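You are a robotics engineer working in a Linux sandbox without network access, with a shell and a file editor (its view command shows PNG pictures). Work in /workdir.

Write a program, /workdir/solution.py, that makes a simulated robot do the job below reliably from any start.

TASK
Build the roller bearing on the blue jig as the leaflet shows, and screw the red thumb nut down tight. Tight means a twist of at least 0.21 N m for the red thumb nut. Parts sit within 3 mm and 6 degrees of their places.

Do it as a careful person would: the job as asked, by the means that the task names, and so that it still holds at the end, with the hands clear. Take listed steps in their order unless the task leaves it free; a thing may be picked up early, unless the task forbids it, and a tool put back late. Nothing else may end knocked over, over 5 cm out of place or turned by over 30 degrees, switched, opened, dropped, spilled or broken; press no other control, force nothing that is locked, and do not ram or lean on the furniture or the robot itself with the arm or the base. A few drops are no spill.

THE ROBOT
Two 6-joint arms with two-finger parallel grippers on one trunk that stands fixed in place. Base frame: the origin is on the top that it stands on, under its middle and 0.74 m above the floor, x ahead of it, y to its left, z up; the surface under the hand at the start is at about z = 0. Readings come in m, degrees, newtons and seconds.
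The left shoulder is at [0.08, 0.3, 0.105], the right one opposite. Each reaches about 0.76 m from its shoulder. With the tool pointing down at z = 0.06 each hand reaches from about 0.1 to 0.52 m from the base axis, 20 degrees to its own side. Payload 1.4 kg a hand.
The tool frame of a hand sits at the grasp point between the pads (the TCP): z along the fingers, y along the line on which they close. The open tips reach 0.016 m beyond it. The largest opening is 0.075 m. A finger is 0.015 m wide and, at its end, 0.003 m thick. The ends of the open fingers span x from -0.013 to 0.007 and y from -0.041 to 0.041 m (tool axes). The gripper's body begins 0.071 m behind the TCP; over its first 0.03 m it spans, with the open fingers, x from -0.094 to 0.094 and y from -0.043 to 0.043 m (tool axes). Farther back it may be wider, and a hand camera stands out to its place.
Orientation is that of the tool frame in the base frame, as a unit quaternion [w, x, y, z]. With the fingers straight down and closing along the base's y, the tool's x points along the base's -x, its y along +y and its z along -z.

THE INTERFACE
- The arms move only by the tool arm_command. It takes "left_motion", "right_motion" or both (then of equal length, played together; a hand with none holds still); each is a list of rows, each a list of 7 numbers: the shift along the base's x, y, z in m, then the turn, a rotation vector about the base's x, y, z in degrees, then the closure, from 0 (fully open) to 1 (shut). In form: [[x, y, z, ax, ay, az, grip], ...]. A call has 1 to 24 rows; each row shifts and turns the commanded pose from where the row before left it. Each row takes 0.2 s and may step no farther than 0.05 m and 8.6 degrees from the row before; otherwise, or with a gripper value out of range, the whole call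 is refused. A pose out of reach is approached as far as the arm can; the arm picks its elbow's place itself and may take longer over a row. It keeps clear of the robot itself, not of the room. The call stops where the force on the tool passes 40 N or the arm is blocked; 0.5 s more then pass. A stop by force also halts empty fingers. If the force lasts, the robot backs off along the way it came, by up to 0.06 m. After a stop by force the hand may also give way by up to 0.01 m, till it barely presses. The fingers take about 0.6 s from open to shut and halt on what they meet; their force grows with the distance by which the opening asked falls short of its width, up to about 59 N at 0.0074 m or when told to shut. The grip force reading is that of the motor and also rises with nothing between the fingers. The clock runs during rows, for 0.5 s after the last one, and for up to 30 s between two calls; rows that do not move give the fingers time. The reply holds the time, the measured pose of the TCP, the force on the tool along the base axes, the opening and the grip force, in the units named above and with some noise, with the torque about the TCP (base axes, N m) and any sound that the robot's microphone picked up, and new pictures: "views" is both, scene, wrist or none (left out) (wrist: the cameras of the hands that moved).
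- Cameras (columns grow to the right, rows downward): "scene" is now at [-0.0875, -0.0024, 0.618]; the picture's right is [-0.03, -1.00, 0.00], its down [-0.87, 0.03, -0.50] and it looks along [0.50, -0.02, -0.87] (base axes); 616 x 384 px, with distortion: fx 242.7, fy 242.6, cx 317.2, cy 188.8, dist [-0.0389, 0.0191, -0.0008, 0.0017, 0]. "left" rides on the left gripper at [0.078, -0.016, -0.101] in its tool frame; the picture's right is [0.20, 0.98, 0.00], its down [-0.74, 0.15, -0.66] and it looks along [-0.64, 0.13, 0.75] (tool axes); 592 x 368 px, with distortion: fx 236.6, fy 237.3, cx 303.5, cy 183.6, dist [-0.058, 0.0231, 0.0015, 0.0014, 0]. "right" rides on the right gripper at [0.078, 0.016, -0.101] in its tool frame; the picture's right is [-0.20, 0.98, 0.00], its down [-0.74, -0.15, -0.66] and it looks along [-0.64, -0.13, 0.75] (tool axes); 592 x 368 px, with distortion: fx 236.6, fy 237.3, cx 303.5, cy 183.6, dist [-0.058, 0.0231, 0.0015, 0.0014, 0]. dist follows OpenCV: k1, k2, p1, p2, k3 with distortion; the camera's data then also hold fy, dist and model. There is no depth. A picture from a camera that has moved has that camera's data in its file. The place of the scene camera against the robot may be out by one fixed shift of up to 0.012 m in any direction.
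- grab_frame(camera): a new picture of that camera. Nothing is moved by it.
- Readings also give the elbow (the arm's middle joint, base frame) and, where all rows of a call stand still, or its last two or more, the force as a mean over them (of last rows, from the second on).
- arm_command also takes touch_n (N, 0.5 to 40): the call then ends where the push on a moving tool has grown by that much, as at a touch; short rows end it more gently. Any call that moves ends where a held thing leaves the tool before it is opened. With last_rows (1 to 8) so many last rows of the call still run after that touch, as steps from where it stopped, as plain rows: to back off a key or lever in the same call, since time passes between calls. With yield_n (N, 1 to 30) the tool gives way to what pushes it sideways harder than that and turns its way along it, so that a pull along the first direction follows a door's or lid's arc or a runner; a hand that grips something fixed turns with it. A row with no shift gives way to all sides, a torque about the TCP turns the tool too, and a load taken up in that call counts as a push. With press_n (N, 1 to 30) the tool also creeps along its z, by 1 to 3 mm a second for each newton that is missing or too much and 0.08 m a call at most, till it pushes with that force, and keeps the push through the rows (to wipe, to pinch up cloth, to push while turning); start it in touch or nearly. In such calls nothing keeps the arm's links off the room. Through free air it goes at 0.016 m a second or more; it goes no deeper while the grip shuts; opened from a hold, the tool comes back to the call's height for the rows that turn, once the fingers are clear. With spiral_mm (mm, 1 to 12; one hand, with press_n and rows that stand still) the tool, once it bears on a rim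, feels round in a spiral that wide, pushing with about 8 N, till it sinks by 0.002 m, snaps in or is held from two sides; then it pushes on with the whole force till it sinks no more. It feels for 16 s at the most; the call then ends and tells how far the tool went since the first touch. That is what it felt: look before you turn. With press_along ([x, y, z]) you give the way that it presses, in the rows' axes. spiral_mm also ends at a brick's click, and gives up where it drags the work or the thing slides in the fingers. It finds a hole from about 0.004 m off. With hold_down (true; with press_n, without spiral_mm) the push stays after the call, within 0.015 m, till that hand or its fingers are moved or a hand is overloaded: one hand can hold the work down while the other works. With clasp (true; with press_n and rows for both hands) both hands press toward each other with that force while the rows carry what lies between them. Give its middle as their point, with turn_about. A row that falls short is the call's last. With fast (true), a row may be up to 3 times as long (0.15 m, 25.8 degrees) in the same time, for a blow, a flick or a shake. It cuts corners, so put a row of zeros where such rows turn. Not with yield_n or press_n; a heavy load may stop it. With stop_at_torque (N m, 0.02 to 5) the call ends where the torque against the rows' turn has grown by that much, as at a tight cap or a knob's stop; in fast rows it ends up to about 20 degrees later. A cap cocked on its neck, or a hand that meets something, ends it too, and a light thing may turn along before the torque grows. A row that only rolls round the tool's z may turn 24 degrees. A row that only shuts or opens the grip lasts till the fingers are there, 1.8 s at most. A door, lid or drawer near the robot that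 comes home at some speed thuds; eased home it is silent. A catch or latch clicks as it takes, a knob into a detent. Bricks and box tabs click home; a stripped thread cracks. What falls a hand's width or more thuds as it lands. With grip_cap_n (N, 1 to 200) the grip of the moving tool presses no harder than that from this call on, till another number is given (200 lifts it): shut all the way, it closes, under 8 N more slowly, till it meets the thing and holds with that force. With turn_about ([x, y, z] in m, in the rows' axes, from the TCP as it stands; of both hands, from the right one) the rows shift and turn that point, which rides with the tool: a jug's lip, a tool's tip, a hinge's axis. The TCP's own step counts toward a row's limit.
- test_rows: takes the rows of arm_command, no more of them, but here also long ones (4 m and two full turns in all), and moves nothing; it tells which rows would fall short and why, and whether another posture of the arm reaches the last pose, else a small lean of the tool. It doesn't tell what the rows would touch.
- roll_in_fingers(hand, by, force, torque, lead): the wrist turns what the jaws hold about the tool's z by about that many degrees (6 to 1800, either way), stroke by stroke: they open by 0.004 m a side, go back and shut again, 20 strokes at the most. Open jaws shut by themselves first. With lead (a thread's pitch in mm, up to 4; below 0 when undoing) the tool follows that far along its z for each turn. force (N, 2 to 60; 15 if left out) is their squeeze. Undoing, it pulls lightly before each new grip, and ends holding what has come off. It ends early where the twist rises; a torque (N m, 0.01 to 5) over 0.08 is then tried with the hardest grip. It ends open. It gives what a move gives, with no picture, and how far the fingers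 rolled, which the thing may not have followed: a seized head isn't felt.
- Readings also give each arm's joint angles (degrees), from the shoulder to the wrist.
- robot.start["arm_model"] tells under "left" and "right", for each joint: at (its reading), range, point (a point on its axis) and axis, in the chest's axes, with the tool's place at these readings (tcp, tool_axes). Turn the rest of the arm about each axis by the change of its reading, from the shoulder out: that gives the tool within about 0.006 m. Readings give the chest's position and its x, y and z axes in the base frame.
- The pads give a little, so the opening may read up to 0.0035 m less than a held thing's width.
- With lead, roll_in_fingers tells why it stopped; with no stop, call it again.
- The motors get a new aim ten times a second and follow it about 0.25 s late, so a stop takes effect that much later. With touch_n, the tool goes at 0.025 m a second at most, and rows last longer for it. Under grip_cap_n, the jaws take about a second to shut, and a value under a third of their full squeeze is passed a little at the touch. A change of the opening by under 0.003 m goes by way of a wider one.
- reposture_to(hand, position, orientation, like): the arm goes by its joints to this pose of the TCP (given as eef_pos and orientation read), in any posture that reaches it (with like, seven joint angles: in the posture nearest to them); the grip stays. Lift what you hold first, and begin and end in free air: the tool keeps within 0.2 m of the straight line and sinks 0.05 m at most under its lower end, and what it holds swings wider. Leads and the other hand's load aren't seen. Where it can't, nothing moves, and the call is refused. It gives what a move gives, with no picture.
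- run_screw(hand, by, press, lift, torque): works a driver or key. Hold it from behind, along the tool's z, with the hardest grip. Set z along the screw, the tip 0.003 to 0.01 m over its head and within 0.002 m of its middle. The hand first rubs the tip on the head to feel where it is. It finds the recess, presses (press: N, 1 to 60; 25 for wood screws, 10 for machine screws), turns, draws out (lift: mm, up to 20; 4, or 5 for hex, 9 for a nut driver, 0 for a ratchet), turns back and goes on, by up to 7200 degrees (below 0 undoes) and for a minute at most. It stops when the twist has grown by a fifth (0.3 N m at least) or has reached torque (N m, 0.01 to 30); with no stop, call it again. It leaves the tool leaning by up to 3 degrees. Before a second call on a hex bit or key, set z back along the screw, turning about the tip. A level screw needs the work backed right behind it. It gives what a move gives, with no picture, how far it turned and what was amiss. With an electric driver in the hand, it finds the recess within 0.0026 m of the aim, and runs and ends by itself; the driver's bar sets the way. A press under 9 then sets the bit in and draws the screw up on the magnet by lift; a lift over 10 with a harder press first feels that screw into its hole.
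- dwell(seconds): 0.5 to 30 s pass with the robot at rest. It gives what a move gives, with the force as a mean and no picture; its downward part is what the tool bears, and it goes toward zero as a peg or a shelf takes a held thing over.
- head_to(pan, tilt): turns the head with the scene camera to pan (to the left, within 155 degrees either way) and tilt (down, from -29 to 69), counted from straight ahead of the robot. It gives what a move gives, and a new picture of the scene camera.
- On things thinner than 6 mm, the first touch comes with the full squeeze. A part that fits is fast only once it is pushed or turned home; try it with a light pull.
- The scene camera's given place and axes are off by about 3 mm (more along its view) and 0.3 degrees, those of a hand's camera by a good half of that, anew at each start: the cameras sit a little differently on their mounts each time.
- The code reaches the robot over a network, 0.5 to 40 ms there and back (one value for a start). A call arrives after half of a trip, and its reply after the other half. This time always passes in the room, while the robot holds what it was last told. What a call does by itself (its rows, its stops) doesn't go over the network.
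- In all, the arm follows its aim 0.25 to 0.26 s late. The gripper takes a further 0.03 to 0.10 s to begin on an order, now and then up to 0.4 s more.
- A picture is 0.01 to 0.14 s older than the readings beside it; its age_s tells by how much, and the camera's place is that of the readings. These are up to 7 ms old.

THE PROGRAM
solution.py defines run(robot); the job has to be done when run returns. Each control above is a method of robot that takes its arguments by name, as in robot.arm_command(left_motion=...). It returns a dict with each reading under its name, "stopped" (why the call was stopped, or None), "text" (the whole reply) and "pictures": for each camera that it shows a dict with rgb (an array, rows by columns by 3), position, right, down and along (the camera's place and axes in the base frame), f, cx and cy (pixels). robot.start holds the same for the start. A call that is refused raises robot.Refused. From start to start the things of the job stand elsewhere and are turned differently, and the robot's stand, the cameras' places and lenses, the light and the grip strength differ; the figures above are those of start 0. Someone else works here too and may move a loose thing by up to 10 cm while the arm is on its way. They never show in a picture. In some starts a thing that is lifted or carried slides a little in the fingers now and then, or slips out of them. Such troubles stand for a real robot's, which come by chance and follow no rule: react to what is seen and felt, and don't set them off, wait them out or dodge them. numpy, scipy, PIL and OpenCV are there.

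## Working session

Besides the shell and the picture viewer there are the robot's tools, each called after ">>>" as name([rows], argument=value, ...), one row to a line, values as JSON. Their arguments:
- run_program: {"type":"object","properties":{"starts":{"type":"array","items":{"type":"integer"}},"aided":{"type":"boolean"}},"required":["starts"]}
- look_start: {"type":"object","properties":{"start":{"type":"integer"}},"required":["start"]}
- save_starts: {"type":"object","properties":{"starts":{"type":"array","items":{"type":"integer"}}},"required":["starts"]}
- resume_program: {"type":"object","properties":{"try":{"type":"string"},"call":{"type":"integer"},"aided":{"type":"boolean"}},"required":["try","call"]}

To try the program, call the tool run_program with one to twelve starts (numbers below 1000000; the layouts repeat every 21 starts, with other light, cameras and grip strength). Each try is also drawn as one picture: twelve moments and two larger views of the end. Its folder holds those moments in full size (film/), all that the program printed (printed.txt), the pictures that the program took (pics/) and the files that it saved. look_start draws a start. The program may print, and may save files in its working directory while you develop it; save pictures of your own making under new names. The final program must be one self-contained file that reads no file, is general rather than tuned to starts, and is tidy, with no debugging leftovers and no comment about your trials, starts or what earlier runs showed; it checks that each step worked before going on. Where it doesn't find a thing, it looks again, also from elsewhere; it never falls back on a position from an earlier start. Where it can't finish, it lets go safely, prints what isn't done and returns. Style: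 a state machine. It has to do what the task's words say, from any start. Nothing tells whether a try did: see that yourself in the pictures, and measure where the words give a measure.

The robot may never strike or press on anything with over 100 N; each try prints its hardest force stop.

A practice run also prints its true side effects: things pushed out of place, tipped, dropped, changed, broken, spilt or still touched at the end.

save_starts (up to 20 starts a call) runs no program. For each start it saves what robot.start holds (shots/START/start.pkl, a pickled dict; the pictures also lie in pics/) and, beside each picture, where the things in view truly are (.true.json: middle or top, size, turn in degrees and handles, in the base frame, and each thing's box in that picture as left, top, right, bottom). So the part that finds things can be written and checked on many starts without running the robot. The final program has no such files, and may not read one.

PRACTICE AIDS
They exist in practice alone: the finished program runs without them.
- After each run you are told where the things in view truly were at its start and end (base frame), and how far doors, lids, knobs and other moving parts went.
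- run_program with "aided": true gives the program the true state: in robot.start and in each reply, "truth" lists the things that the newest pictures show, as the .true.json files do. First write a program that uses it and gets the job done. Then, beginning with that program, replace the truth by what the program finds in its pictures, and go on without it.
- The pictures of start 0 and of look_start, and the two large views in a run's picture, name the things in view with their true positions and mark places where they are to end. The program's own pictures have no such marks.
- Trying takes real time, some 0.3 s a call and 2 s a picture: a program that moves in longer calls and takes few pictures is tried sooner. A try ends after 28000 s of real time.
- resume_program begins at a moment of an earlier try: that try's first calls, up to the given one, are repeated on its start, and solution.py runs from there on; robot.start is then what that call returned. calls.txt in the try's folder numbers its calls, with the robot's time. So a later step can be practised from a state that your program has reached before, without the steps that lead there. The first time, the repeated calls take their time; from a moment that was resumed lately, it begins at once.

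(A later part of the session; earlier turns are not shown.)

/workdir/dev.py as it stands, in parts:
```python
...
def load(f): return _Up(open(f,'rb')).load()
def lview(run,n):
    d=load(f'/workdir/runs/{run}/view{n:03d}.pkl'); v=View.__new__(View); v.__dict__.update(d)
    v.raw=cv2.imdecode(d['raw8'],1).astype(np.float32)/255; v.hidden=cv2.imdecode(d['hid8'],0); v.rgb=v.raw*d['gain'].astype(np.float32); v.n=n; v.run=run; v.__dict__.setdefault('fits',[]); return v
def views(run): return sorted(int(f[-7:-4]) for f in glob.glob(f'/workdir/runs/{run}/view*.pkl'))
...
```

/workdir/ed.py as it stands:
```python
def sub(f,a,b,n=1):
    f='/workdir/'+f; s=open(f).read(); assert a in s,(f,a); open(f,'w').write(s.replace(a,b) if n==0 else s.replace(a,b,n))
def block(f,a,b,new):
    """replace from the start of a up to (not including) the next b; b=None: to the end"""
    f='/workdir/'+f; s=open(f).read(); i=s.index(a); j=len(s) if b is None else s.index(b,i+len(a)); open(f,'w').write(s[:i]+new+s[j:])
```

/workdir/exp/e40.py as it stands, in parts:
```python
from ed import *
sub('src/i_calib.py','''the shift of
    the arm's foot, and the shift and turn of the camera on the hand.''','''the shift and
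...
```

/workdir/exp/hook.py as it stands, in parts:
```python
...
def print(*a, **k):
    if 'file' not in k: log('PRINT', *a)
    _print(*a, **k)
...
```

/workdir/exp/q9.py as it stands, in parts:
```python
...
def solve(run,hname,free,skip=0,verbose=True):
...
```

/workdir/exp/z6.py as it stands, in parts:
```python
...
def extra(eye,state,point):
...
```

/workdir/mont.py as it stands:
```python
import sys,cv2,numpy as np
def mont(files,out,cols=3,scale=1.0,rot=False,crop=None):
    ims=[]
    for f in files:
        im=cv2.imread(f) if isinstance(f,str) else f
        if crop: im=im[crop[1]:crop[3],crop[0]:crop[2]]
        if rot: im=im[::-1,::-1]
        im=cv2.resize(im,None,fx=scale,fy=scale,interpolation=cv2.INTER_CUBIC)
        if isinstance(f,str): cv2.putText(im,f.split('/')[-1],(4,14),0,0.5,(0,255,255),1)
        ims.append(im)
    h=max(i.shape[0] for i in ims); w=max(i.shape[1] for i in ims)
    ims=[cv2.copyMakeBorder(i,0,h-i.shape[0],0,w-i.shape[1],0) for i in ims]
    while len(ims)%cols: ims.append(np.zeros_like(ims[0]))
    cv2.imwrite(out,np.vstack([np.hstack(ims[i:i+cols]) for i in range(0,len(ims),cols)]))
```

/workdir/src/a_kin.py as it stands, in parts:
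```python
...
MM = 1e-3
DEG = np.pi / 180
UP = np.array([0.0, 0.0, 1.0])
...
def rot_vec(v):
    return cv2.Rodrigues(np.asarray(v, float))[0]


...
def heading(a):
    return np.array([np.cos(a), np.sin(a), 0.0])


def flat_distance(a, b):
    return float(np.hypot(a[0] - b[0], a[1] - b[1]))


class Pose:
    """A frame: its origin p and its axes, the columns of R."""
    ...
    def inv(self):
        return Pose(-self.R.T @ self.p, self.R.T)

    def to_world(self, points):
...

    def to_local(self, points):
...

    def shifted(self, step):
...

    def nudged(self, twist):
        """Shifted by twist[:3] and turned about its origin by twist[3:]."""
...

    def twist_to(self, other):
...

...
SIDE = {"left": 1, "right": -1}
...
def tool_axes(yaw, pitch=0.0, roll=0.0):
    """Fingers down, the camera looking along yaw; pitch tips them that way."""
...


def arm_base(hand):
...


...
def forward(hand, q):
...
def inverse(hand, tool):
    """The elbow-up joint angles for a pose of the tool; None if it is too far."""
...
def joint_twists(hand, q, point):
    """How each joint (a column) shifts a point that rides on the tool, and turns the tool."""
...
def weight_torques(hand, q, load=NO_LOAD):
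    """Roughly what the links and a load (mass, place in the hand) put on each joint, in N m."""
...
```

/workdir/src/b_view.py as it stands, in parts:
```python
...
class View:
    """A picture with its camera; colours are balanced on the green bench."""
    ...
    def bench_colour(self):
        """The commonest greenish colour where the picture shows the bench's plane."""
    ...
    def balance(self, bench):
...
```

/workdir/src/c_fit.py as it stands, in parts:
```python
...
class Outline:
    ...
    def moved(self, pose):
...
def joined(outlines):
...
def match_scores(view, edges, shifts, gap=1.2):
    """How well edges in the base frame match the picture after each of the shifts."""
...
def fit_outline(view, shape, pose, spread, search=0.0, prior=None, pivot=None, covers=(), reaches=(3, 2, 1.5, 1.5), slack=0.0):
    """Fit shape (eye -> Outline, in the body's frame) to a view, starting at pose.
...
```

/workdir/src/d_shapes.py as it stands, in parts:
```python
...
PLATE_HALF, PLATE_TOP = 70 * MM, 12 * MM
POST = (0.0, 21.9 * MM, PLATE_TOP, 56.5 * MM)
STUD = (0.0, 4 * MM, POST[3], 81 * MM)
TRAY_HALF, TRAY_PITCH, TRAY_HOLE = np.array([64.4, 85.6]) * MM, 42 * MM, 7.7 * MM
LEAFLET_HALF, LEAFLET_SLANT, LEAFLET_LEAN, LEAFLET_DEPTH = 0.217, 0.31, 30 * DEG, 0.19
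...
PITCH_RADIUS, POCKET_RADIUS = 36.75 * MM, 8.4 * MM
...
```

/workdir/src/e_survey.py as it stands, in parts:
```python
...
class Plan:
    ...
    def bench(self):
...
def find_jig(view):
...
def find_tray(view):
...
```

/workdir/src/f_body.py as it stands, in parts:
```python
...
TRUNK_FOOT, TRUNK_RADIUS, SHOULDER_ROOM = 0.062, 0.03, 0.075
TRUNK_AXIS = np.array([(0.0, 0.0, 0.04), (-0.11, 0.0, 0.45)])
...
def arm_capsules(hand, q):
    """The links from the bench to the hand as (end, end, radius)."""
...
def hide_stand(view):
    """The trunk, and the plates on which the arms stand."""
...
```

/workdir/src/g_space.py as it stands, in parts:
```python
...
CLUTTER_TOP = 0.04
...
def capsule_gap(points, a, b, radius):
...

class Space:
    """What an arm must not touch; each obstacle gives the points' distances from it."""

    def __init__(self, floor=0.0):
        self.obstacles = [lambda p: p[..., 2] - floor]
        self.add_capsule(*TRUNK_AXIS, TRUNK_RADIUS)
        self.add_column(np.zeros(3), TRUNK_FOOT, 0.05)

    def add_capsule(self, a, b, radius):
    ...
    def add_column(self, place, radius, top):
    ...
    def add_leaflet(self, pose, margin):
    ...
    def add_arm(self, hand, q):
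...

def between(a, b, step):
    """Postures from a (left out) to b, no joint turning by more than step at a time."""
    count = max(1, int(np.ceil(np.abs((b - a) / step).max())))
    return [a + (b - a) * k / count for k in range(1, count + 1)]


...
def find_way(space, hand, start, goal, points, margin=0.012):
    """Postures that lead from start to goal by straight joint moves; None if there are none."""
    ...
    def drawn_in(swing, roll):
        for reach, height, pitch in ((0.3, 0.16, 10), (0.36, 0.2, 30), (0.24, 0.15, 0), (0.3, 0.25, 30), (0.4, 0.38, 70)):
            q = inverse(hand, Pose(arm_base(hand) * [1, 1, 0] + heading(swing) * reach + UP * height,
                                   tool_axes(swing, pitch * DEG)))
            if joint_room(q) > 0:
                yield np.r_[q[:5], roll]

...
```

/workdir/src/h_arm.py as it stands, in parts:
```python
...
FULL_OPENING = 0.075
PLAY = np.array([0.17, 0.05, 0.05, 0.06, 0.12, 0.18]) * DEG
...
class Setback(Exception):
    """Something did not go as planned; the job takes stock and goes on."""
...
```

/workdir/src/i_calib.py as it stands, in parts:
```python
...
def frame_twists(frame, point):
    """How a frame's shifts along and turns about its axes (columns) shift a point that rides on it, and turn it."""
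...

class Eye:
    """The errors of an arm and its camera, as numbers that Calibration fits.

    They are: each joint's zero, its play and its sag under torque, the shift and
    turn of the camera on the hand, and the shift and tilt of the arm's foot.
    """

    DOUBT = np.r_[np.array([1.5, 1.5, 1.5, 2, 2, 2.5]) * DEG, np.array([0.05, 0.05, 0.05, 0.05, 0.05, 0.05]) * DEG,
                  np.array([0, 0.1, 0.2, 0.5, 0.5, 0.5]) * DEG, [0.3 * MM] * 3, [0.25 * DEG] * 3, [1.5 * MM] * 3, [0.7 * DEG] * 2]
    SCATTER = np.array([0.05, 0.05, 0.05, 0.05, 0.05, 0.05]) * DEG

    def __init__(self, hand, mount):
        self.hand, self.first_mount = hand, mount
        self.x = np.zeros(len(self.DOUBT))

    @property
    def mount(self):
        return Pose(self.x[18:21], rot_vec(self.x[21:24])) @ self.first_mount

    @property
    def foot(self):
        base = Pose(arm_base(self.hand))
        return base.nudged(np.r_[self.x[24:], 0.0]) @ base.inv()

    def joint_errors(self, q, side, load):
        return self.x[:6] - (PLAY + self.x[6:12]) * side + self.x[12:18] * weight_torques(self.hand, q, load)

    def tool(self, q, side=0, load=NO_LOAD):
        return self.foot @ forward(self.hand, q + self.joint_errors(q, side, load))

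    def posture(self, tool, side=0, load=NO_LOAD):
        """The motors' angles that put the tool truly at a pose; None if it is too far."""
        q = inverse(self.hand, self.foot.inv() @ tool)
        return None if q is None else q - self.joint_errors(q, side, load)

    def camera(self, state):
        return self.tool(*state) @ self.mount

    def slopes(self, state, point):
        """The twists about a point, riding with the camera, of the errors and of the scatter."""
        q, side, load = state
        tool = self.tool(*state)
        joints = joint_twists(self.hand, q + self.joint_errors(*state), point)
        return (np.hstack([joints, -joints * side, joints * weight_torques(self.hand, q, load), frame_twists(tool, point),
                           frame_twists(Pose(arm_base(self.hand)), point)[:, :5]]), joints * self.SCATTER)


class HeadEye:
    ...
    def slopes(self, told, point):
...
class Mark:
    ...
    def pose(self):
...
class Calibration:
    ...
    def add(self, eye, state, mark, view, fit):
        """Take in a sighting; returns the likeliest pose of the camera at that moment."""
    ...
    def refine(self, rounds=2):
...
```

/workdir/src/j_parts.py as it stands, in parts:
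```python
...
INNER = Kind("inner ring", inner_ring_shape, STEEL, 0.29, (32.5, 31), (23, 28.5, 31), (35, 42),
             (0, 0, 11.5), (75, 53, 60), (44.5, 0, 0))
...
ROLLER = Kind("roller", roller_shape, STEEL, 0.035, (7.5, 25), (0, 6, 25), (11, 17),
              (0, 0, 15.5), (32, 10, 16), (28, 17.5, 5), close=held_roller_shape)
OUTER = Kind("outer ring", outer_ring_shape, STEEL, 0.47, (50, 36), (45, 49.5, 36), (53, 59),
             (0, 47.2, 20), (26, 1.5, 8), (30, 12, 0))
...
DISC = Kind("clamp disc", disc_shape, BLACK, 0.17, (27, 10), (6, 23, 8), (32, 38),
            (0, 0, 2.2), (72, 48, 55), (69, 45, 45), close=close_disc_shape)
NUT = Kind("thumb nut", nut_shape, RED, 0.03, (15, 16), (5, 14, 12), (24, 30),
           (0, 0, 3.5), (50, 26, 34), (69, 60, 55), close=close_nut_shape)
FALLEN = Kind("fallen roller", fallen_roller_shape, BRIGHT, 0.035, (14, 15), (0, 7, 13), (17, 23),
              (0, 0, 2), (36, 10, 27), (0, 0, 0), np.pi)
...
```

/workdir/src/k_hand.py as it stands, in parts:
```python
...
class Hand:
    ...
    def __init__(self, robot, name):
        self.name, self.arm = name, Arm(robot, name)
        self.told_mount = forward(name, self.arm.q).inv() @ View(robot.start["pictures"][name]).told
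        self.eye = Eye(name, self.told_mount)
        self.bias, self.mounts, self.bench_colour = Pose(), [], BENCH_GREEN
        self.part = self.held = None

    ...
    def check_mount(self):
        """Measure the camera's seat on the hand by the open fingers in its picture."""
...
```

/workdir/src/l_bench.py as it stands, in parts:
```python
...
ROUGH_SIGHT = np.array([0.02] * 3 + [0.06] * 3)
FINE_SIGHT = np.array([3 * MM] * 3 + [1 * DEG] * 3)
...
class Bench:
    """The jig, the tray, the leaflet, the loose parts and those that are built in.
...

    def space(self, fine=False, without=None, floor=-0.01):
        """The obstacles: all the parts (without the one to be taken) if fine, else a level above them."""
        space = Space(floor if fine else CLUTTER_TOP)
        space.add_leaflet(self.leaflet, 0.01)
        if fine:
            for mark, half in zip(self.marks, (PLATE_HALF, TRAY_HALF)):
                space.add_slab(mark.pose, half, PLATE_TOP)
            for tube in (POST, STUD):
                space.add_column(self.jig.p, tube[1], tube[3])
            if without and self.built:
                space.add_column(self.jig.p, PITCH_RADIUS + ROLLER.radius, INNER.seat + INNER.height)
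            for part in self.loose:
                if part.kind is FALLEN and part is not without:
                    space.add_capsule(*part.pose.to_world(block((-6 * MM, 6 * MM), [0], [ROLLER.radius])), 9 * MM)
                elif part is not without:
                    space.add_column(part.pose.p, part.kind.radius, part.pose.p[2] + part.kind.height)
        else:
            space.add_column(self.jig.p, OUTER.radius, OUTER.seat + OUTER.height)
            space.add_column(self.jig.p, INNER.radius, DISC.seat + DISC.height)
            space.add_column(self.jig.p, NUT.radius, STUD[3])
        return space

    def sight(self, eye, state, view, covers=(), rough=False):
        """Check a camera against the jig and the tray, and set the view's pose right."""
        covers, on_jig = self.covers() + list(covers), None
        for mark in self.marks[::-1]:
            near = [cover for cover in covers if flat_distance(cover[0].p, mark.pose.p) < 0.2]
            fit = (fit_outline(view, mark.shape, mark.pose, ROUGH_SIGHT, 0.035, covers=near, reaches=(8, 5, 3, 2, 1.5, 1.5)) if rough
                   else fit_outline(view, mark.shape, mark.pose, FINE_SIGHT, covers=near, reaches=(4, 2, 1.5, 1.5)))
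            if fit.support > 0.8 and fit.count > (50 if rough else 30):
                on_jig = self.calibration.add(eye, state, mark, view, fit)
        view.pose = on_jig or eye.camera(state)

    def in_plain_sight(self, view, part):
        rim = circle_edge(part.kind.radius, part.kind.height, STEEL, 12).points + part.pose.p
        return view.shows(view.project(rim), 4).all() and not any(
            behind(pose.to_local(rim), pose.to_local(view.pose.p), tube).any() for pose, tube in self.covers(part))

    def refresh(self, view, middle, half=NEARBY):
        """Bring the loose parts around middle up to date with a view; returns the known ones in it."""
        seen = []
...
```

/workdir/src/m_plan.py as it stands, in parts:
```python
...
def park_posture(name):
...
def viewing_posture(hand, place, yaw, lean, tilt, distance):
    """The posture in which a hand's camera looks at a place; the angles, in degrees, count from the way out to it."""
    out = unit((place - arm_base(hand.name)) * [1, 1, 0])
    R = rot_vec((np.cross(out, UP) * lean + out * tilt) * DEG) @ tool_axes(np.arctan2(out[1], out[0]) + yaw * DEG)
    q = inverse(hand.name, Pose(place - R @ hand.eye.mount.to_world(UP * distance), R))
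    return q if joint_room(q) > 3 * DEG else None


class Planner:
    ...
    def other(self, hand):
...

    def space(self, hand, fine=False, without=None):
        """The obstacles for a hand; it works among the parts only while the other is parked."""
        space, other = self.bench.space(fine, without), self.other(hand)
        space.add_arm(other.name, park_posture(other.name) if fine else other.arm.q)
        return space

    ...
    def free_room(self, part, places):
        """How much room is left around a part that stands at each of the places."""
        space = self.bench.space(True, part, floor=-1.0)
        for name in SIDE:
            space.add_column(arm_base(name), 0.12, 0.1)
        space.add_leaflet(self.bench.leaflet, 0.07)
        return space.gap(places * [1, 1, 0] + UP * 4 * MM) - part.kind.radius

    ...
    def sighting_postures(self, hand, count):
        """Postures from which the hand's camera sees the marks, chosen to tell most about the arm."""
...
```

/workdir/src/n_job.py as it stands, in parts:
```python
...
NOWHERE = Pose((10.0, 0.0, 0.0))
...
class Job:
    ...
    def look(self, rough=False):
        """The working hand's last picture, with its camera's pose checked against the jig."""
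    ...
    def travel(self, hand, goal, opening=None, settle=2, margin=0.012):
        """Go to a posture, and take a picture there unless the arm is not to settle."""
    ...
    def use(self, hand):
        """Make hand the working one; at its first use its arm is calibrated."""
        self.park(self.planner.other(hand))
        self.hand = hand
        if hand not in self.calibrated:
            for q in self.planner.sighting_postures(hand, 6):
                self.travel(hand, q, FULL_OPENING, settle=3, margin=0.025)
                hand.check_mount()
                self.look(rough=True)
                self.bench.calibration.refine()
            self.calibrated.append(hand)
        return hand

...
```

```bash
cd /workdir && cat /tmp/o1 | tail -3; cat > exp/q10.py <<'E'
from dev import *
run='runs/034_start112'
job=load(sorted(glob.glob(run+'/job*.pkl'))[-1])[0]; c=job.bench.calibration
for item,span in c.spans[:2]:
    s=c.scale[span]; s[24:27]=[0.015,0.015,0.008]; s[3:6]=3*DEG; s[12:18]*=0.01
c.refine(4)
eye=job.hands[0].eye
print((eye.x[:6]/DEG).round(1),eye.x[24:27],eye.x[6:12]/DEG)
for k,(e,state,mark,seen,doubt) in enumerate(c.sightings):
    if e is eye and k%3==0:
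        camera=eye.camera(state); miss=(camera@seen).twist_to(mark.pose); sc=eye.slopes(state,camera.to_world(seen.p))[1]; turn=np.kron(np.eye(2),camera.R)
        C=turn@doubt@turn.T; J=sc/Eye.SCATTER; P=np.diag((np.array([0.3,0.3,0.3,0.6,0.6,0.6])*DEG)**2)
        dq=P@J.T@np.linalg.solve(C+J@P@J.T,miss)
        print(k,mark.shape.__name__[:3],(state[0]/DEG).round(0),state[1].round(0),'chi %.0f'%(miss@np.linalg.solve(C+sc@sc.T,miss)),'dq',(dq/DEG).round(2),state[2][0])
E
python3 exp/q10.py
```

```text
034_start112 left [1] cost 4480 med 23.1 128 zero [ 0.1  0.2  1.2  8.   2.  -0.6] sh [(1, [4.0, 0.0, -8.0])] tilt [ 0.7 -0.9] sag [-0.   0.  -0.3  0.4 -3.4  0.5]
034_start112 left [4] cost 4527 med 22.9 128 zero [ 0.1  0.1  1.4  7.4  2.  -0.6] sh [(4, [6.0, 0.0, 5.0])] tilt [ 0.7 -0.9] sag [-0.   0.  -0.3  0.6 -3.4  0.4]
034_start112 left [6] cost 4385 med 18.7 128 zero [ 0.2  1.4 -0.3  8.2  1.9 -0.4] sh [(6, [-0.0, -0.0, 10.0])] tilt [ 0.6 -0.9] sag [ 0.  -0.  -0.3  0.8 -2.6  0.7]
[ 0.   0.7 -0.6  7.3  1.9 -0.5] [ 0.0304 -0.0019 -0.0049] [-0.1588 -0.0957 -0.0269 -0.0117 -0.2254 -0.1465]
3 jig [-30. -16.  35.  72.   0.  45.] [ 1. -1.  1. -1.  1.  1.] chi 109 dq [ 0.68 -0.89 -0.48  0.92 -0.25  0.53] 0.0
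6 jig [-39.  -2.  23.  70.  -0.  -4.] [-1. -1.  1.  1. -1. -1.] chi 37 dq [ 0.32  0.17 -0.06 -0.32 -0.03  0.33] 0.0
9 jig [-30.  -1.  15.  62.  -3.  49.] [ 1. -1.  1. -1. -1.  1.] chi 3 dq [-0.15  0.08 -0.07  0.03  0.15 -0.2 ] 0.0
12 tra [ 7.  9. 12. 69. -0. 43.] [ 1.  1. -1.  1. -1.  1.] chi 39 dq [ 0.01 -0.21 -0.1  -0.04  0.16 -0.38] 0.0
15 jig [ 47. -11.  31.  70.   1.  44.] [ 1.  1. -1. -1.  1.  1.] chi 74 dq [ 0.28 -0.1  -0.1  -0.1   0.28 -0.21] 0.0
30 tra [-82.  22.   8.  52.  -3.  -4.] [-1.  1.  0. -1. -1. -1.] chi 26 dq [ 0.24 -0.08  0.08  0.21  0.04  0.26] 0.0
33 tra [-37.  13.   4.  67. -10.  -3.] [-1. -1.  1. -1. -1. -1.] chi 66 dq [-0.36  0.06 -0.07 -0.11 -0.3  -0.15] 0.29
36 jig [-37.  13.   4.  67. -10.  -3.] [-1. -1.  1. -1. -1. -1.] chi 113 dq [-0.49 -0.05 -0.11 -0.07 -0.19 -0.27] 0.29
39 tra [-37.  13.   5.  66. -10.  -4.] [-1. -1.  1. -1. -1. -1.] chi 52 dq [-0.23 -0.09 -0.12 -0.05 -0.27 -0.09] 0.29
42 jig [-37.  13.   4.  66. -10.  -4.] [-1. -1.  1. -1. -1. -1.] chi 89 dq [-0.39 -0.16 -0.12 -0.   -0.22 -0.15] 0.29
45 tra [-37.  13.   5.  66. -10.  -4.] [-1. -1.  1. -1. -1. -1.] chi 47 dq [-0.21 -0.   -0.13 -0.08 -0.29 -0.06] 0.29
48 jig [-37.  13.   5.  66. -10.  -4.] [-1. -1.  1. -1. -1. -1.] chi 93 dq [-0.29 -0.14 -0.15  0.03 -0.35 -0.08] 0.29
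51 tra [-37.  13.   5.  66. -10.  -4.] [-1. -1.  1. -1. -1. -1.] chi 55 dq [-0.26 -0.05 -0.11 -0.04 -0.29 -0.21] 0.29
54 jig [-37.  13.   5.  66. -10.  -4.] [-1. -1.  1. -1. -1. -1.] chi 87 dq [-0.31 -0.13 -0.14  0.02 -0.31 -0.09] 0.29
57 tra [-37.  13.   4.  66. -10.  -4.] [-1. -1.  1. -1. -1. -1.] chi 53 dq [-0.24 -0.03 -0.14 -0.03 -0.29 -0.12] 0.29
60 jig [-37.  13.   4.  66. -10.  -4.] [-1. -1.  1. -1. -1. -1.] chi 95 dq [-0.39 -0.2  -0.06 -0.08 -0.22 -0.25] 0.29
63 tra [-81.  31. -19.  71.  -3.  -2.] [-1.  1. -1.  1.  1. -1.] chi 18 dq [-0.02 -0.14 -0.13  0.28 -0.38  0.29] 0.29
66 tra [-84.  30. -13.  67.  -3.  24.] [-1. -1.  1. -1. -1.  1.] chi 54 dq [ 0.3   0.15  0.12  0.12 -0.07  0.35] 0.0
72 tra [-78.  26. -12.  66.  -3. -44.] [-1.  1. -1. -1. -1. -1.] chi 16 dq [-0.09 -0.05  0.    0.14  0.28  0.21] 0.0
75 tra [-53.  18.  -5.  68.  -3. -21.] [ 1. -1. -1.  1. -1.  1.] chi 20 dq [-0.15  0.01 -0.1   0.22  0.39 -0.09] 0.0
78 tra [-37.  36. -23.  80.  -0.  42.] [ 1. -1.  1.  1. -1.  1.] chi 59 dq [-0.    0.41  0.16 -0.38 -0.14  0.25] 0.0
81 jig [-44.  -6.  18.  66.   6. -61.] [-1. -1.  1. -1.  1. -1.] chi 8 dq [ 0.15 -0.04  0.03  0.07 -0.16 -0.08] 0.0
93 tra [-64.  17.   4.  71.   0. -47.] [ 1. -1.  1. -1.  1. -1.] chi 17 dq [ 0.09  0.1   0.04 -0.11 -0.22  0.36] 0.0
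96 jig [-77.  29. -15.  67.  -3. -29.] [-1.  1. -1. -1. -1.  1.] chi 41 dq [-0.04 -0.12 -0.05  0.09  0.33 -0.03] 0.0
99 tra [-35.  16.  -2.  69.  -2.  -3.] [ 1. -1.  1.  1.  1.  1.] chi 31 dq [ 0.17  0.07  0.08 -0.09  0.19 -0.06] 0.29
102 jig [-36.  15.   6.  62.  -3.  -3.] [-1.  1.  1. -1. -1. -1.] chi 64 dq [ 0.31  0.23 -0.03 -0.22  0.    0.22] 0.29
105 tra [-36.  15.   7.  62.  -2.  -2.] [-1.  1.  1. -1.  1. -0.] chi 12 dq [ 0.15 -0.07  0.17 -0.22  0.02 -0.03] 0.29
108 jig [-36.  14.   2.  68.  -2.  -3.] [ 1.  1. -1.  1.  1.  1.] chi 10 dq [-0.01 -0.03  0.05 -0.21 -0.08  0.04] 0.0
111 jig [-35.  20.  -9.  71.  -4.  -6.] [-1.  1. -1.  1. -1. -1.] chi 43 dq [-0.22 -0.33  0.43 -0.56  0.41 -0.5 ] 0.15
114 jig [-35.  18.   5.  56.  -3.  -6.] [-1. -1.  0. -1.  0. -1.] chi 27 dq [ 0.25 -0.11  0.19  0.02 -0.04  0.05] 0.15
117 tra [-35.  20.  -6.  69.  -3.  -6.] [ 1.  1. -1.  1.  1.  1.] chi 3 dq [-0.13 -0.07  0.02  0.02  0.08 -0.03] 0.0
120 jig [-60.  21.  -2.  64.  -3.   4.] [-1.  1.  1. -1. -1.  1.] chi 36 dq [-0.01  0.29 -0.34  0.26  0.13  0.27] 0.0
123 jig [-29.  19.   2.  61.  -2. -26.] [-1. -1.  1. -1.  1. -1.] chi 21 dq [ 0.26 -0.04  0.24 -0.15 -0.25  0.15] 0.035
126 tra [-29.  19.  -4.  68.  -3. -26.] [ 1.  1. -1.  1.  1.  0.] chi 9 dq [-0.09  0.2   0.   -0.23  0.01  0.04] 0.0
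129 jig [-15.  29.  -1.  55.  -2.   4.] [-1. -1. -0.  0.  1. -1.] chi 18 dq [-0.03  0.16  0.08 -0.09  0.17 -0.22] 0.0
132 tra [-51.  -5.  30.  57.  -3. 103.] [-1. -0. -1.  1.  1. -1.] chi 11 dq [ 0.16  0.1  -0.23  0.32 -0.2   0.03] 0.035
135 jig [-51.  -6.  23.  65.  -3. 103.] [ 0. -1. -1.  1.  1.  0.] chi 37 dq [ 0.03 -0.05 -0.14  0.2  -0.37  0.34] 0.0
138 tra [-68.  27.   1.  55.  -2.  -5.] [-1.  0. -0.  1.  0. -1.] chi 16 dq [ 0.23  0.04 -0.03  0.26 -0.17  0.22] 0.0
141 jig [-21.   1.  24.  58.  -3. -78.] [-1. -0.  1. -1. -1. -1.] chi 19 dq [ 0.16 -0.05  0.05 -0.09  0.15  0.06] 0.035
144 jig [-30.   9.   6.  67.  -3.   3.] [-1.  1. -1.  1. -1.  1.] chi 47 dq [ 0.2   0.06 -0.25  0.16  0.26  0.02] 0.0
147 tra [-46.  17.   5.  60.  -4.  32.] [-1. -1.  1. -1. -1. -1.] chi 17 dq [0.04 0.01 0.07 0.04 0.26 0.13] 0.035
150 jig [-46.  16.  -2.  67.  -3.  32.] [ 1. -1. -1.  1.  0.  0.] chi 13 dq [-0.19 -0.16  0.29 -0.29  0.1  -0.14] 0.0
153 jig [-25.  14.   8.  59.  -2. -37.] [-1. -1.  1. -1.  1. -1.] chi 16 dq [-0.11 -0.1   0.28 -0.29 -0.01  0.21] 0.035
156 jig [-30.  17.  -4.  69.  -3.   3.] [-1.  1. -1.  1. -1.  1.] chi 39 dq [ 0.11 -0.31  0.21 -0.19  0.28 -0.08] 0.0
159 jig [-67.  -1.  35.  48.  -2.  -4.] [-1.  1. -0.  1.  1. -1.] chi 26 dq [ 0.27 -0.   -0.07  0.31 -0.04  0.21] 0.0
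162 tra [-52.   3.  21.  57.  -2.  70.] [-1.  0.  0. -0.  1. -1.] chi 3 dq [ 0.05 -0.03  0.04  0.02 -0.14 -0.04] 0.035
165 jig [-52.   2.  15.  64.  -3.  71.] [ 1. -1. -1.  1. -1.  1.] chi 5 dq [-0.17 -0.11  0.11 -0.08  0.17 -0.11] 0.0
186 tra [-82.  21.   8.  52.  -3.  -4.] [-1.  1.  1. -1.  1. -1.] chi 32 dq [ 0.34 -0.12  0.15  0.16 -0.18  0.28] 0.0
189 tra [-29.   4.  20.  57.  -3. -26.] [-1. -1.  0.  1. -1. -1.] chi 32 dq [ 0.15 -0.2   0.06  0.3   0.28 -0.01] 0.035
192 jig [-29.   2.  15.  64.  -1. -27.] [ 0. -1. -1.  1.  1. -0.] chi 45 dq [-0.17 -0.43  0.24  0.08  0.31 -0.4 ] 0.0
195 tra [-42.  20.   1.  61.  -3.  21.] [-1. -1.  1. -1. -1. -1.] chi 28 dq [0.16 0.06 0.03 0.07 0.25 0.09] 0.035
198 jig [-42.  20.   1.  61.  -2.  21.] [-1. -1.  1.  0.  0. -1.] chi 11 dq [ 0.13 -0.04  0.11 -0.02  0.08  0.  ] 0.035
```

```bash
cd /workdir && cp -r src bak/src_d && grep -n "\.room(\|find_way(\|add_capsule\|add_column\|add_slab\|add_leaflet\|add_arm\|eye\.x\|rough" src/*.py | cut -c1-190
```

```text
src/g_space.py:4:# Free space and ways through it
src/g_space.py:31:        self.add_capsule(*TRUNK_AXIS, TRUNK_RADIUS)
src/g_space.py:32:        self.add_column(np.zeros(3), TRUNK_FOOT, 0.05)
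src/g_space.py:34:    def add_capsule(self, a, b, radius):
src/g_space.py:37:    def add_column(self, place, radius, top):
src/g_space.py:41:    def add_slab(self, pose, half, top):
src/g_space.py:44:    def add_leaflet(self, pose, margin):
src/g_space.py:50:    def add_arm(self, hand, q):
src/g_space.py:52:        self.add_capsule(arm_base(hand) + UP * 0.01, arm_base(hand) + UP * 0.015, SHOULDER_ROOM)
src/g_space.py:54:            self.add_capsule(*capsule)
src/g_space.py:55:        self.add_capsule(*tool.to_world(np.array([(-0.05, 0, -0.1), (0.05, 0, -0.1)])), 0.075)
src/g_space.py:56:        self.add_capsule(*tool.to_world(np.array([(-0.01, 0, -0.06), (0.0, 0, -0.01)])), 0.05)
src/g_space.py:80:def find_way(space, hand, start, goal, points, margin=0.012):
src/g_space.py:82:    margin = min(margin, space.room(hand, [start, goal], points) - 2 * MM)
src/g_space.py:86:        return all(space.room(hand, part, points) >= margin for part in (postures[::-4], postures))
src/h_arm.py:49:        """Take in a reply, after a move through the postures passed."""
src/h_arm.py:111:        """Go by straight joint moves through legs, a list of (posture, pace).
src/j_parts.py:59:        self.kind, self.pose, self.merit, self.brought = kind, pose, merit, False
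src/k_hand.py:108:            q = None if q is None else q - self.eye.x[:6]
src/k_hand.py:123:        """Legs along the vertical through a pose of the tool, by way of these heights above it."""
src/l_bench.py:71:        space.add_leaflet(self.leaflet, 0.01)
src/l_bench.py:74:                space.add_slab(mark.pose, half, PLATE_TOP)
src/l_bench.py:76:                space.add_column(self.jig.p, tube[1], tube[3])
src/l_bench.py:78:                space.add_column(self.jig.p, PITCH_RADIUS + ROLLER.radius, INNER.seat + INNER.height)
src/l_bench.py:81:                    space.add_capsule(*part.pose.to_world(block((-6 * MM, 6 * MM), [0], [ROLLER.radius])), 9 * MM)
src/l_bench.py:83:                    space.add_column(part.pose.p, part.kind.radius, part.pose.p[2] + part.kind.height)
src/l_bench.py:85:            space.add_column(self.jig.p, OUTER.radius, OUTER.seat + OUTER.height)
src/l_bench.py:86:            space.add_column(self.jig.p, INNER.radius, DISC.seat + DISC.height)
src/l_bench.py:87:            space.add_column(self.jig.p, NUT.radius, STUD[3])
src/l_bench.py:90:    def sight(self, eye, state, view, covers=(), rough=False):
src/l_bench.py:95:            fit = (fit_outline(view, mark.shape, mark.pose, ROUGH_SIGHT, 0.035, covers=near, reaches=(8, 5, 3, 2, 1.5, 1.5)) if rough
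src/l_bench.py:97:            if fit.support > 0.8 and fit.count > (50 if rough else 30):
src/m_plan.py:65:            room = 0.0 if above is None else space.room(hand.name, [q, above], points[points[:, 2] < -0.06])
src/m_plan.py:123:        space.add_arm(other.name, park_posture(other.name) if fine else other.arm.q)
src/m_plan.py:138:        """The longest run of yaws, clockwise, through which a hand can turn the nut with a grip."""
src/m_plan.py:143:            if all(q is not None and q[2] > 1.5 * STRETCHED for q in postures) and space.room(hand.name, postures[:1], points) > 8 * MM:
src/m_plan.py:195:            space.add_column(arm_base(name), 0.12, 0.1)
src/m_plan.py:196:        space.add_leaflet(self.bench.leaflet, 0.07)
src/m_plan.py:238:        stranded = [part for part in parts if not part.brought and not self.direct(entries, [part], limit)]
src/m_plan.py:254:                if q is not None and space.room(hand.name, [q], points) > 0.025:
src/m_plan.py:276:            options += islice(((hand, q, place) for hand, q in ways if q is not None and space.room(hand.name, [q], points) > 0.025), 1)
src/n_job.py:82:    def look(self, rough=False):
src/n_job.py:89:        self.bench.sight(hand.eye, state, view, covers, rough)
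src/n_job.py:96:        way = find_way(self.planner.space(hand), hand.name, start, goal, points, margin)
src/n_job.py:118:                self.look(rough=True)
src/n_job.py:209:            bench.sight(bench.head, views[0].told, views[0], rough=True)
src/n_job.py:282:        part.pose, part.brought = upright(hand.part_pose @ Pose(UP * part.kind.height / 2)), True
```

```bash
cd /workdir && cat > exp/e45.py <<'E'
from ed import *
f='src/g_space.py'
block(f,'class Space:','def between(','''def capsule(a, b, radius):
    return lambda p: capsule_gap(p, a, b, radius)


def column(place, radius, top):
    return lambda p: np.maximum(np.hypot(p[..., 0] - place[0], p[..., 1] - place[1]) - radius, p[..., 2] - top)


def slab(pose, half, top):
    return lambda p: np.maximum((np.abs(pose.to_local(p)[..., :2]) - half).max(-1), p[..., 2] - top)


def leaflet_wedge(pose, margin):
    top = LEAFLET_SLANT * np.cos(LEAFLET_LEAN)
    normals = np.array([(-np.cos(LEAFLET_LEAN), 0, np.sin(LEAFLET_LEAN)), (1, 0, 0), (0, 1, 0), (0, -1, 0), (0, 0, 1)])
    sides = np.array([0, LEAFLET_DEPTH, LEAFLET_HALF, LEAFLET_HALF, top]) + margin
    return lambda p: (pose.to_local(p) @ normals.T - sides).max(-1)


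def arm_obstacles(hand, q):
    tool, base = forward(hand, q), arm_base(hand)
    return ([capsule(*link) for link in arm_capsules(hand, q)]
            + [capsule(base + UP * 0.01, base + UP * 0.015, SHOULDER_ROOM),
               capsule(*tool.to_world(block((-0.05, 0.05), [0], [-0.1])), 0.075),
               capsule(*tool.to_world(np.array([(-0.01, 0, -0.06), (0.0, 0, -0.01)])), 0.05)])


def least_gap(obstacles, points):
    return np.min([obstacle(points) for obstacle in obstacles], axis=0)


def arm_gap(obstacles, hand, foot, postures, points):
    """The least gap between an arm, with these points on its tool, and the obstacles or its own shoulder."""
    cloud = np.array([forward(hand, q).to_world(points) for q in postures])
    links = [arm_capsules(hand, q) for q in postures]
    a, b, radius = (np.array([[link[k] for link in arm] for arm in links]) for k in range(3))
    beads = a[:, 2:, None] + (b - a)[:, 2:, None] * np.linspace(0, 1, 4)[:, None]
    own = [capsule_gap(cloud, a[:, k, None], b[:, k, None], radius[0, k] - 13 * MM).min() for k in (0, 1)]
    return min(least_gap(obstacles, foot.to_world(cloud)).min(),
               (least_gap(obstacles, foot.to_world(beads)) - radius[:, 2:, None]).min(), *own)


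class Space:
    """What an arm must not touch: things, and the robot's body.  Each obstacle gives the points' distances from it."""

    def __init__(self, floor, things):
        self.things = [lambda p: p[..., 2] - floor] + things
        self.body = [capsule(*TRUNK_AXIS, TRUNK_RADIUS), column(np.zeros(3), TRUNK_FOOT, 0.05)]

    def gap(self, points):
        return least_gap(self.things + self.body, points)

    def room(self, eye, postures, points):
        """The least gap of an arm in these postures: as it truly stands, and as the robot reckons it from its own body."""
        return min(arm_gap(self.things + self.body, eye.hand, eye.foot, postures + eye.zeros, points),
                   arm_gap(self.body, eye.hand, Pose(), postures, points))


''')
sub(f,'def find_way(space, hand, start, goal, points, margin=0.012):','def find_way(space, eye, start, goal, points, margin=0.012):')
sub(f,'space.room(hand, [start, goal], points)','space.room(eye, [start, goal], points)')
sub(f,'space.room(hand, part, points)','space.room(eye, part, points)')
sub(f,'''            q = inverse(hand, Pose(arm_base(hand) * [1, 1, 0] + heading(swing) * reach + UP * height,
                                   tool_axes(swing, pitch * DEG)))
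''','''            place = arm_base(eye.hand) * [1, 1, 0] + heading(swing) * reach + UP * height
            q = inverse(eye.hand, Pose(place, tool_axes(swing, pitch * DEG)))
''')
f='src/i_calib.py'
block(f,'class Eye:','    def tool(self','''class Eye:
    """The errors of an arm and its camera, as numbers that Calibration fits.

    They are: each joint's zero, its play and its sag under torque, the shift and
    turn of the camera on the hand, and the shift and tilt of the arm's foot.
    The arm is set up so that, wrong zeros or not, its tool is about where it is
    read in the posture of the start; the foot's shift counts from there.
    """

    DOUBT = np.r_[np.array([1, 1, 1, 3, 3, 3]) * DEG, [0.05 * DEG] * 6, np.array([0, 0.1, 0.2, 0.5, 0.5, 0.5]) * DEG,
                  [0.3 * MM] * 3, [0.25 * DEG] * 3, [4 * MM] * 3, [0.7 * DEG] * 2]
    SCATTER = np.full(6, 0.05 * DEG)

    def __init__(self, hand, q, mount):
        self.hand, self.first_zeros, self.first_mount = hand, np.zeros(6), mount
        self.set_up = joint_twists(hand, q, forward(hand, q).p) * np.repeat([1, 0], 3)[:, None]
        self.x = np.zeros(len(self.DOUBT))

    @property
    def zeros(self):
        return self.first_zeros + self.x[:6]

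    @property
    def mount(self):
        return Pose(self.x[18:21], rot_vec(self.x[21:24])) @ self.first_mount

    @property
    def foot(self):
        base = Pose(arm_base(self.hand))
        return base.nudged(np.r_[self.x[24:], 0.0] - self.set_up @ self.zeros) @ base.inv()

    def joint_errors(self, q, side, load):
        return self.zeros - (PLAY + self.x[6:12]) * side + self.x[12:18] * weight_torques(self.hand, q, load)

''')
sub(f,'''        return (np.hstack([joints, -joints * side, joints * weight_torques(self.hand, q, load), frame_twists(tool, point),
                           frame_twists(Pose(arm_base(self.hand)), point)[:, :5]]), joints * self.SCATTER)''',
'''        return (np.hstack([joints - self.set_up, -joints * side, joints * weight_torques(self.hand, q, load),
                           frame_twists(tool, point), frame_twists(Pose(arm_base(self.hand)), point)[:, :5]]), joints * self.SCATTER)''')
f='src/k_hand.py'
sub(f,'Eye(name, self.told_mount)','Eye(name, self.arm.q, self.told_mount)')
sub(f,'q - self.eye.x[:6]','q - self.eye.zeros')
f='src/l_bench.py'
block(f,'    def space(self','    def in_plain_sight','''    def space(self, fine=False, without=None, floor=-0.01):
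        """The obstacles: all the parts (without the one to be taken) if fine, else a level above them."""
        jig = self.jig.p
        things = [leaflet_wedge(self.leaflet, 0.01)]
        if not fine:
            return Space(CLUTTER_TOP, things + [column(jig, OUTER.radius, OUTER.seat + OUTER.height),
                                                column(jig, INNER.radius, DISC.seat + DISC.height), column(jig, NUT.radius, STUD[3])])
        things += [slab(mark.pose, half, PLATE_TOP) for mark, half in zip(self.marks, (PLATE_HALF, TRAY_HALF))]
        things += [column(jig, tube[1], tube[3]) for tube in (POST, STUD)]
        if without and self.built:
            things.append(column(jig, PITCH_RADIUS + ROLLER.radius, INNER.seat + INNER.height))
        return Space(floor, things + [part.obstacle() for part in self.loose if part is not without])

    def calibrate(self, eye, shots):
        """Find an arm's errors from (state, view) of the marks, and tell whether that worked.

        The zeros of the wrist may be far out, so they are searched for first.
        """
        def match(zeros):
            eye.first_zeros, total = np.r_[0, 0, 0, zeros, 0], 0.0
            for (state, view), edges in zip(shots, outlines):
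                view.pose = eye.camera(state)
                total += match_scores(view, edges, np.zeros((1, 3)), 8)[0]
            return total

        outlines = [joined([mark.shape(mark.pose.to_local(view.pose.p)).moved(mark.pose) for mark in self.marks]) for _, view in shots]
        match(max(product(np.arange(-12, 12.1, 1.5) * DEG, np.arange(-10, 10.1, 2) * DEG), key=match))
        for _ in range(2):
            missed = []
            for state, view in shots:
                view.pose = eye.camera(state)
                missed += [] if self.sight(eye, state, view, rough=True) else [(state, view)]
                self.calibration.refine()
            shots = missed
        return sum(sighting[0] is eye for sighting in self.calibration.sightings) >= 4

    def sight(self, eye, state, view, covers=(), rough=False):
        """Check a camera against the jig and the tray, set the view's pose right, and tell whether either was seen."""
        covers, seen = self.covers() + list(covers), None
        for mark in self.marks[::-1]:
            near = [cover for cover in covers if flat_distance(cover[0].p, mark.pose.p) < 0.2]
            fit = (fit_outline(view, mark.shape, mark.pose, ROUGH_SIGHT, 0.025, covers=near, reaches=(8, 5, 3, 2, 1.5, 1.5)) if rough
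                   else fit_outline(view, mark.shape, mark.pose, FINE_SIGHT, covers=near, reaches=(4, 2, 1.5, 1.5)))
            if fit.support > 0.8 and fit.count > (50 if rough else 30):
                seen = self.calibration.add(eye, state, mark, view, fit)
        view.pose = seen or eye.camera(state)
        return seen is not None

''')
f='src/j_parts.py'
sub(f,'''        self.kind, self.pose, self.merit, self.brought = kind, pose, merit, False
''','''        self.kind, self.pose, self.merit, self.brought = kind, pose, merit, False

    def obstacle(self):
        if self.kind is FALLEN:
            return capsule(*self.pose.to_world(block((-6 * MM, 6 * MM), [0], [ROLLER.radius])), 9 * MM)
        return column(self.pose.p, self.kind.radius, self.pose.p[2] + self.kind.height)
''')
f='src/m_plan.py'
s=open(f).read().replace('space.room(hand.name,','space.room(hand.eye,'); open(f,'w').write(s)
sub(f,'        space.add_arm(other.name, park_posture(other.name) if fine else other.arm.q)','        space.body += arm_obstacles(other.name, park_posture(other.name) if fine else other.arm.q)')
sub(f,'''        for name in SIDE:
            space.add_column(arm_base(name), 0.12, 0.1)
        space.add_leaflet(self.bench.leaflet, 0.07)
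''','''        space.things += [column(arm_base(name), 0.12, 0.1) for name in SIDE] + [leaflet_wedge(self.bench.leaflet, 0.07)]
''')
sub(f,'''    q = inverse(hand.name, Pose(place - R @ hand.eye.mount.to_world(UP * distance), R))
''','''    q = hand.posture(Pose(place - R @ hand.eye.mount.to_world(UP * distance), R), exact=False)
''')
f='src/n_job.py'
sub(f,'def look(self, rough=False):','def look(self):')
sub(f,'self.bench.sight(hand.eye, state, view, covers, rough)','self.bench.sight(hand.eye, state, view, covers)')
sub(f,'find_way(self.planner.space(hand), hand.name,','find_way(self.planner.space(hand), hand.eye,')
sub(f,'''            for q in self.planner.sighting_postures(hand, 6):
                self.travel(hand, q, FULL_OPENING, settle=3, margin=0.025)
                hand.check_mount()
                self.look(rough=True)
                self.bench.calibration.refine()
            self.calibrated.append(hand)
''','''            shots = []
            for q in self.planner.sighting_postures(hand, 6):
                self.travel(hand, q, FULL_OPENING, settle=3, margin=0.025)
                hand.check_mount()
                shots.append((hand.arm.state, hand.view()))
            if not self.bench.calibrate(hand.eye, shots):
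                raise Setback(f"the {hand.name} camera did not find the jig")
            self.calibrated.append(hand)
''')
E
cat ed.py; python3 -c "exec(open('exp/e45.py').read())"; grep -n "capsule" src/f_body.py src/g_space.py | head -30
```

```text
def sub(f,a,b,n=1):
    f='/workdir/'+f; s=open(f).read(); assert a in s,(f,a); open(f,'w').write(s.replace(a,b) if n==0 else s.replace(a,b,n))
def block(f,a,b,new):
    """replace from the start of a up to (not including) the next b; b=None: to the end"""
    f='/workdir/'+f; s=open(f).read(); i=s.index(a); j=len(s) if b is None else s.index(b,i+len(a)); open(f,'w').write(s[:i]+new+s[j:])
src/f_body.py:13:def arm_capsules(hand, q):
src/f_body.py:28:    for a, b, radius in arm_capsules(hand, q):
src/g_space.py:21:def capsule_gap(points, a, b, radius):
src/g_space.py:26:def capsule(a, b, radius):
src/g_space.py:27:    return lambda p: capsule_gap(p, a, b, radius)
src/g_space.py:47:    return ([capsule(*link) for link in arm_capsules(hand, q)]
src/g_space.py:48:            + [capsule(base + UP * 0.01, base + UP * 0.015, SHOULDER_ROOM),
src/g_space.py:49:               capsule(*tool.to_world(block((-0.05, 0.05), [0], [-0.1])), 0.075),
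src/g_space.py:50:               capsule(*tool.to_world(np.array([(-0.01, 0, -0.06), (0.0, 0, -0.01)])), 0.05)])
src/g_space.py:60:    links = [arm_capsules(hand, q) for q in postures]
src/g_space.py:63:    own = [capsule_gap(cloud, a[:, k, None], b[:, k, None], radius[0, k] - 13 * MM).min() for k in (0, 1)]
src/g_space.py:73:        self.body = [capsule(*TRUNK_AXIS, TRUNK_RADIUS), column(np.zeros(3), TRUNK_FOOT, 0.05)]
```

```bash
cd /workdir && cat > exp/q11.py <<'E'
from dev import *
def pic(f):
    d=json.load(open(f[:-4]+'.json')); d['rgb']=cv2.imread(f)[...,::-1].copy(); return d
def scene(f):
    v=View(pic(f)); c=v.bench_colour(); v.balance(c); hide_stand(v); return v
q0=np.array([0,25,-13,78.5,0,0])*DEG
def test(run,extra,verbose=False):
    job=load(sorted(glob.glob(f'runs/{run}/job*.pkl'))[0])[0]
    ns=views(run); V=[lview(run,n) for n in ns[:6]]; name=V[0].hand; old=[h for h in job.hands if h.name==name][0].eye
    eye=Eye(name,q0,old.first_mount); shift=eye.set_up[:3]@extra
    v0=scene(f'runs/{run}/pics/000_scene.png'); v1=scene(sorted(glob.glob(f'runs/{run}/pics/*scene.png'))[1])
    for v in (v0,v1): v.told=v.pose=v.told.shifted(-shift*[1,1,0])
    b=Bench(find_jig(v0),find_tray(v0),NOWHERE,[eye]); b.sight(b.head,v1.told,v1,rough=True)
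    shots=[]
    for v in V:
        st=(v.state[0]-extra,*v.state[1:]); v.pose=eye.camera(st); shots.append((st,v))
    t=time.process_time(); ok=b.calibrate(eye,shots); t=time.process_time()-t
    miss=[]
    for n in ns[6:80:5]:
        v=lview(run,n)
        if v.hand!=name: continue
        st=(v.state[0]-extra,*v.state[1:]); v.pose=eye.camera(st)
        for m in b.marks:
            f=fit_outline(v,m.shape,m.pose,FINE_SIGHT,reaches=(4,2,1.5,1.5))
            if f.count>60 and f.support>0.75: miss.append(np.linalg.norm(m.pose.twist_to(f.pose)[:3]))
    print(run,(extra[3:]/DEG).round(1),ok,len(b.calibration.sightings)-2,'first',(eye.first_zeros[3:5]/DEG).round(1),'zeros',((eye.zeros-extra)/DEG).round(1),'foot',(eye.x[24:27]*1e3).round(1),'jig',((b.jig.p+shift*[1,1,0])*1e3).round(1)[:2],round(b.jig.yaw/DEG,1),'later',len(miss),'med %.1f max %.1f'%(np.median(miss or [0])*1e3,max(miss or [0])*1e3),'cpu %.1f'%t,flush=True)
if __name__=='__main__':
    rng=np.random.default_rng(int(sys.argv[1]))
    for run in sys.argv[2:]:
        test(run,np.zeros(6))
        for k in range(2): test(run,np.r_[0,0,0,rng.normal(0,3.5,3)]*DEG*(0.5 if '112' in run else 1))
E
(python3 exp/q11.py 1 034_start112 034_start110 032_start129 > /tmp/o1 2>&1 &) ; python3 exp/q11.py 2 034_start115 034_start111 032_start126; sleep 8; cat /tmp/o1
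```

```text
034_start115 [0. 0. 0.] True 11 first [-3.  0.] zeros [ 0.3  0.7 -0.4 -3.7 -0.3 -1.8] foot [ 1.3 -0.4 -1.2] jig [318.9 219.2] 0.1 later 14 med 1.5 max 2.4 cpu 6.1
034_start115 [ 0.7 -1.8 -1.4] True 11 first [-3. -2.] zeros [ 0.3  0.6 -0.5 -3.6 -0.3 -1.8] foot [ 1.3 -0.4 -0.6] jig [319.2 219.2] 0.0 later 14 med 1.4 max 2.3 cpu 5.7
034_start115 [-8.5  6.3  4. ] True 11 first [-12.   6.] zeros [ 0.3  0.7 -0.7 -3.8 -0.3 -1.7] foot [ 1.7 -0.3 -6.3] jig [317.8 219.3] 0.1 later 14 med 1.6 max 2.6 cpu 5.6
034_start111 [0. 0. 0.] True 10 first [0. 2.] zeros [-0.   0.5 -0.5 -1.5  0.7  1.3] foot [2.2 0.5 0.2] jig [319.8 118.9] -0.0 later 16 med 2.0 max 3.6 cpu 6.0
034_start111 [-1.1  2.7  1. ] True 10 first [-1.5  4. ] zeros [-0.   0.6 -0.5 -1.5  0.7  1.3] foot [ 2.2  0.5 -0.8] jig [319.6 118.9] -0.1 later 16 med 2.0 max 3.7 cpu 5.6
034_start111 [-1.9  3.4 -1.1] True 10 first [-1.5  6. ] zeros [-0.1  0.6 -0.6 -1.5  0.7  1.3] foot [ 2.3  0.5 -1.1] jig [319.4 118.9] -0.0 later 16 med 2.0 max 3.7 cpu 6.0
032_start126 [0. 0. 0.] True 6 first [-1.5 -2. ] zeros [ 0.6  1.3 -0.8 -2.6 -0.   2.4] foot [-0.7  0.6 -1.5] jig [266.3  67.6] 0.1 later 13 med 2.0 max 4.5 cpu 6.1
032_start126 [-1.2 -2.8  1.6] True 6 first [-3. -4.] zeros [ 0.6  1.3 -1.  -2.6 -0.1  2.4] foot [-0.7  0.7 -1.6] jig [265.9  67.4] 0.1 later 13 med 2.0 max 4.3 cpu 4.8
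032_start126 [-0.3  1.9 -2.1] True 6 first [-1.5  0. ] zeros [ 0.6  1.2 -0.8 -2.4 -0.1  2.4] foot [-0.8  0.6 -1.6] jig [266.5  67.9] 0.1 later 12 med 2.3 max 4.8 cpu 6.8
034_start112 [0. 0. 0.] True 8 first [7.5 4. ] zeros [-0.   0.3 -0.2  6.8  1.9 -0.1] foot [ 2.2  0.6 -1.3] jig [324.7 120.9] -0.1 later 10 med 3.5 max 6.3 cpu 5.9
034_start112 [0.6 1.4 0.6] True 8 first [7.5 4. ] zeros [-0.   0.3 -0.2  6.8  1.9 -0.1] foot [ 2.1  0.6 -1. ] jig [324.7 120.9] -0.1 later 10 med 3.5 max 6.4 cpu 6.0
034_start112 [-2.3  1.6  0.8] True 8 first [4.5 4. ] zeros [-0.   0.3 -0.3  6.9  1.9 -0.1] foot [ 2.2  0.6 -2.6] jig [324.6 120.9] -0.1 later 10 med 3.5 max 6.2 cpu 6.0
034_start110 [0. 0. 0.] True 10 first [3. 0.] zeros [ 0.3  0.2 -0.9  2.8  0.8  3.8] foot [-0.5  0.5  0.7] jig [318.1 118.4] -0.1 later 17 med 1.7 max 4.2 cpu 6.1
034_start110 [-1.9  2.   1.3] True 10 first [0. 2.] zeros [ 0.4  0.2 -1.   2.8  0.8  3.7] foot [-0.5  0.5 -0.7] jig [318.  118.4] -0.1 later 18 med 1.7 max 4.3 cpu 6.1
034_start110 [1.  0.1 1.9] True 10 first [3. 0.] zeros [ 0.4  0.3 -0.8  2.7  0.8  3.7] foot [-0.5  0.5  0.9] jig [318.1 118.3] -0.0 later 17 med 1.6 max 4.4 cpu 5.7
032_start129 [0. 0. 0.] True 8 first [0. 0.] zeros [-0.4  0.3 -0.5 -0.1  2.2  0.4] foot [0.2 0.  1.1] jig [319.   67.2] 0.3 later 13 med 1.6 max 3.4 cpu 6.2
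032_start129 [-2.6 -0.6 -1.7] True 8 first [-1.5  0. ] zeros [-0.4  0.3 -0.6 -0.   2.2  0.4] foot [ 0.3 -0.  -0.4] jig [318.8  67.2] 0.3 later 13 med 1.5 max 3.4 cpu 4.2
032_start129 [ 2.1  0.1 -1. ] True 8 first [3. 2.] zeros [-0.4  0.3 -0.4 -0.1  2.2  0.4] foot [0.2 0.  2.2] jig [319.2  67.2] 0.3 later 13 med 1.6 max 3.4 cpu 6.0
```

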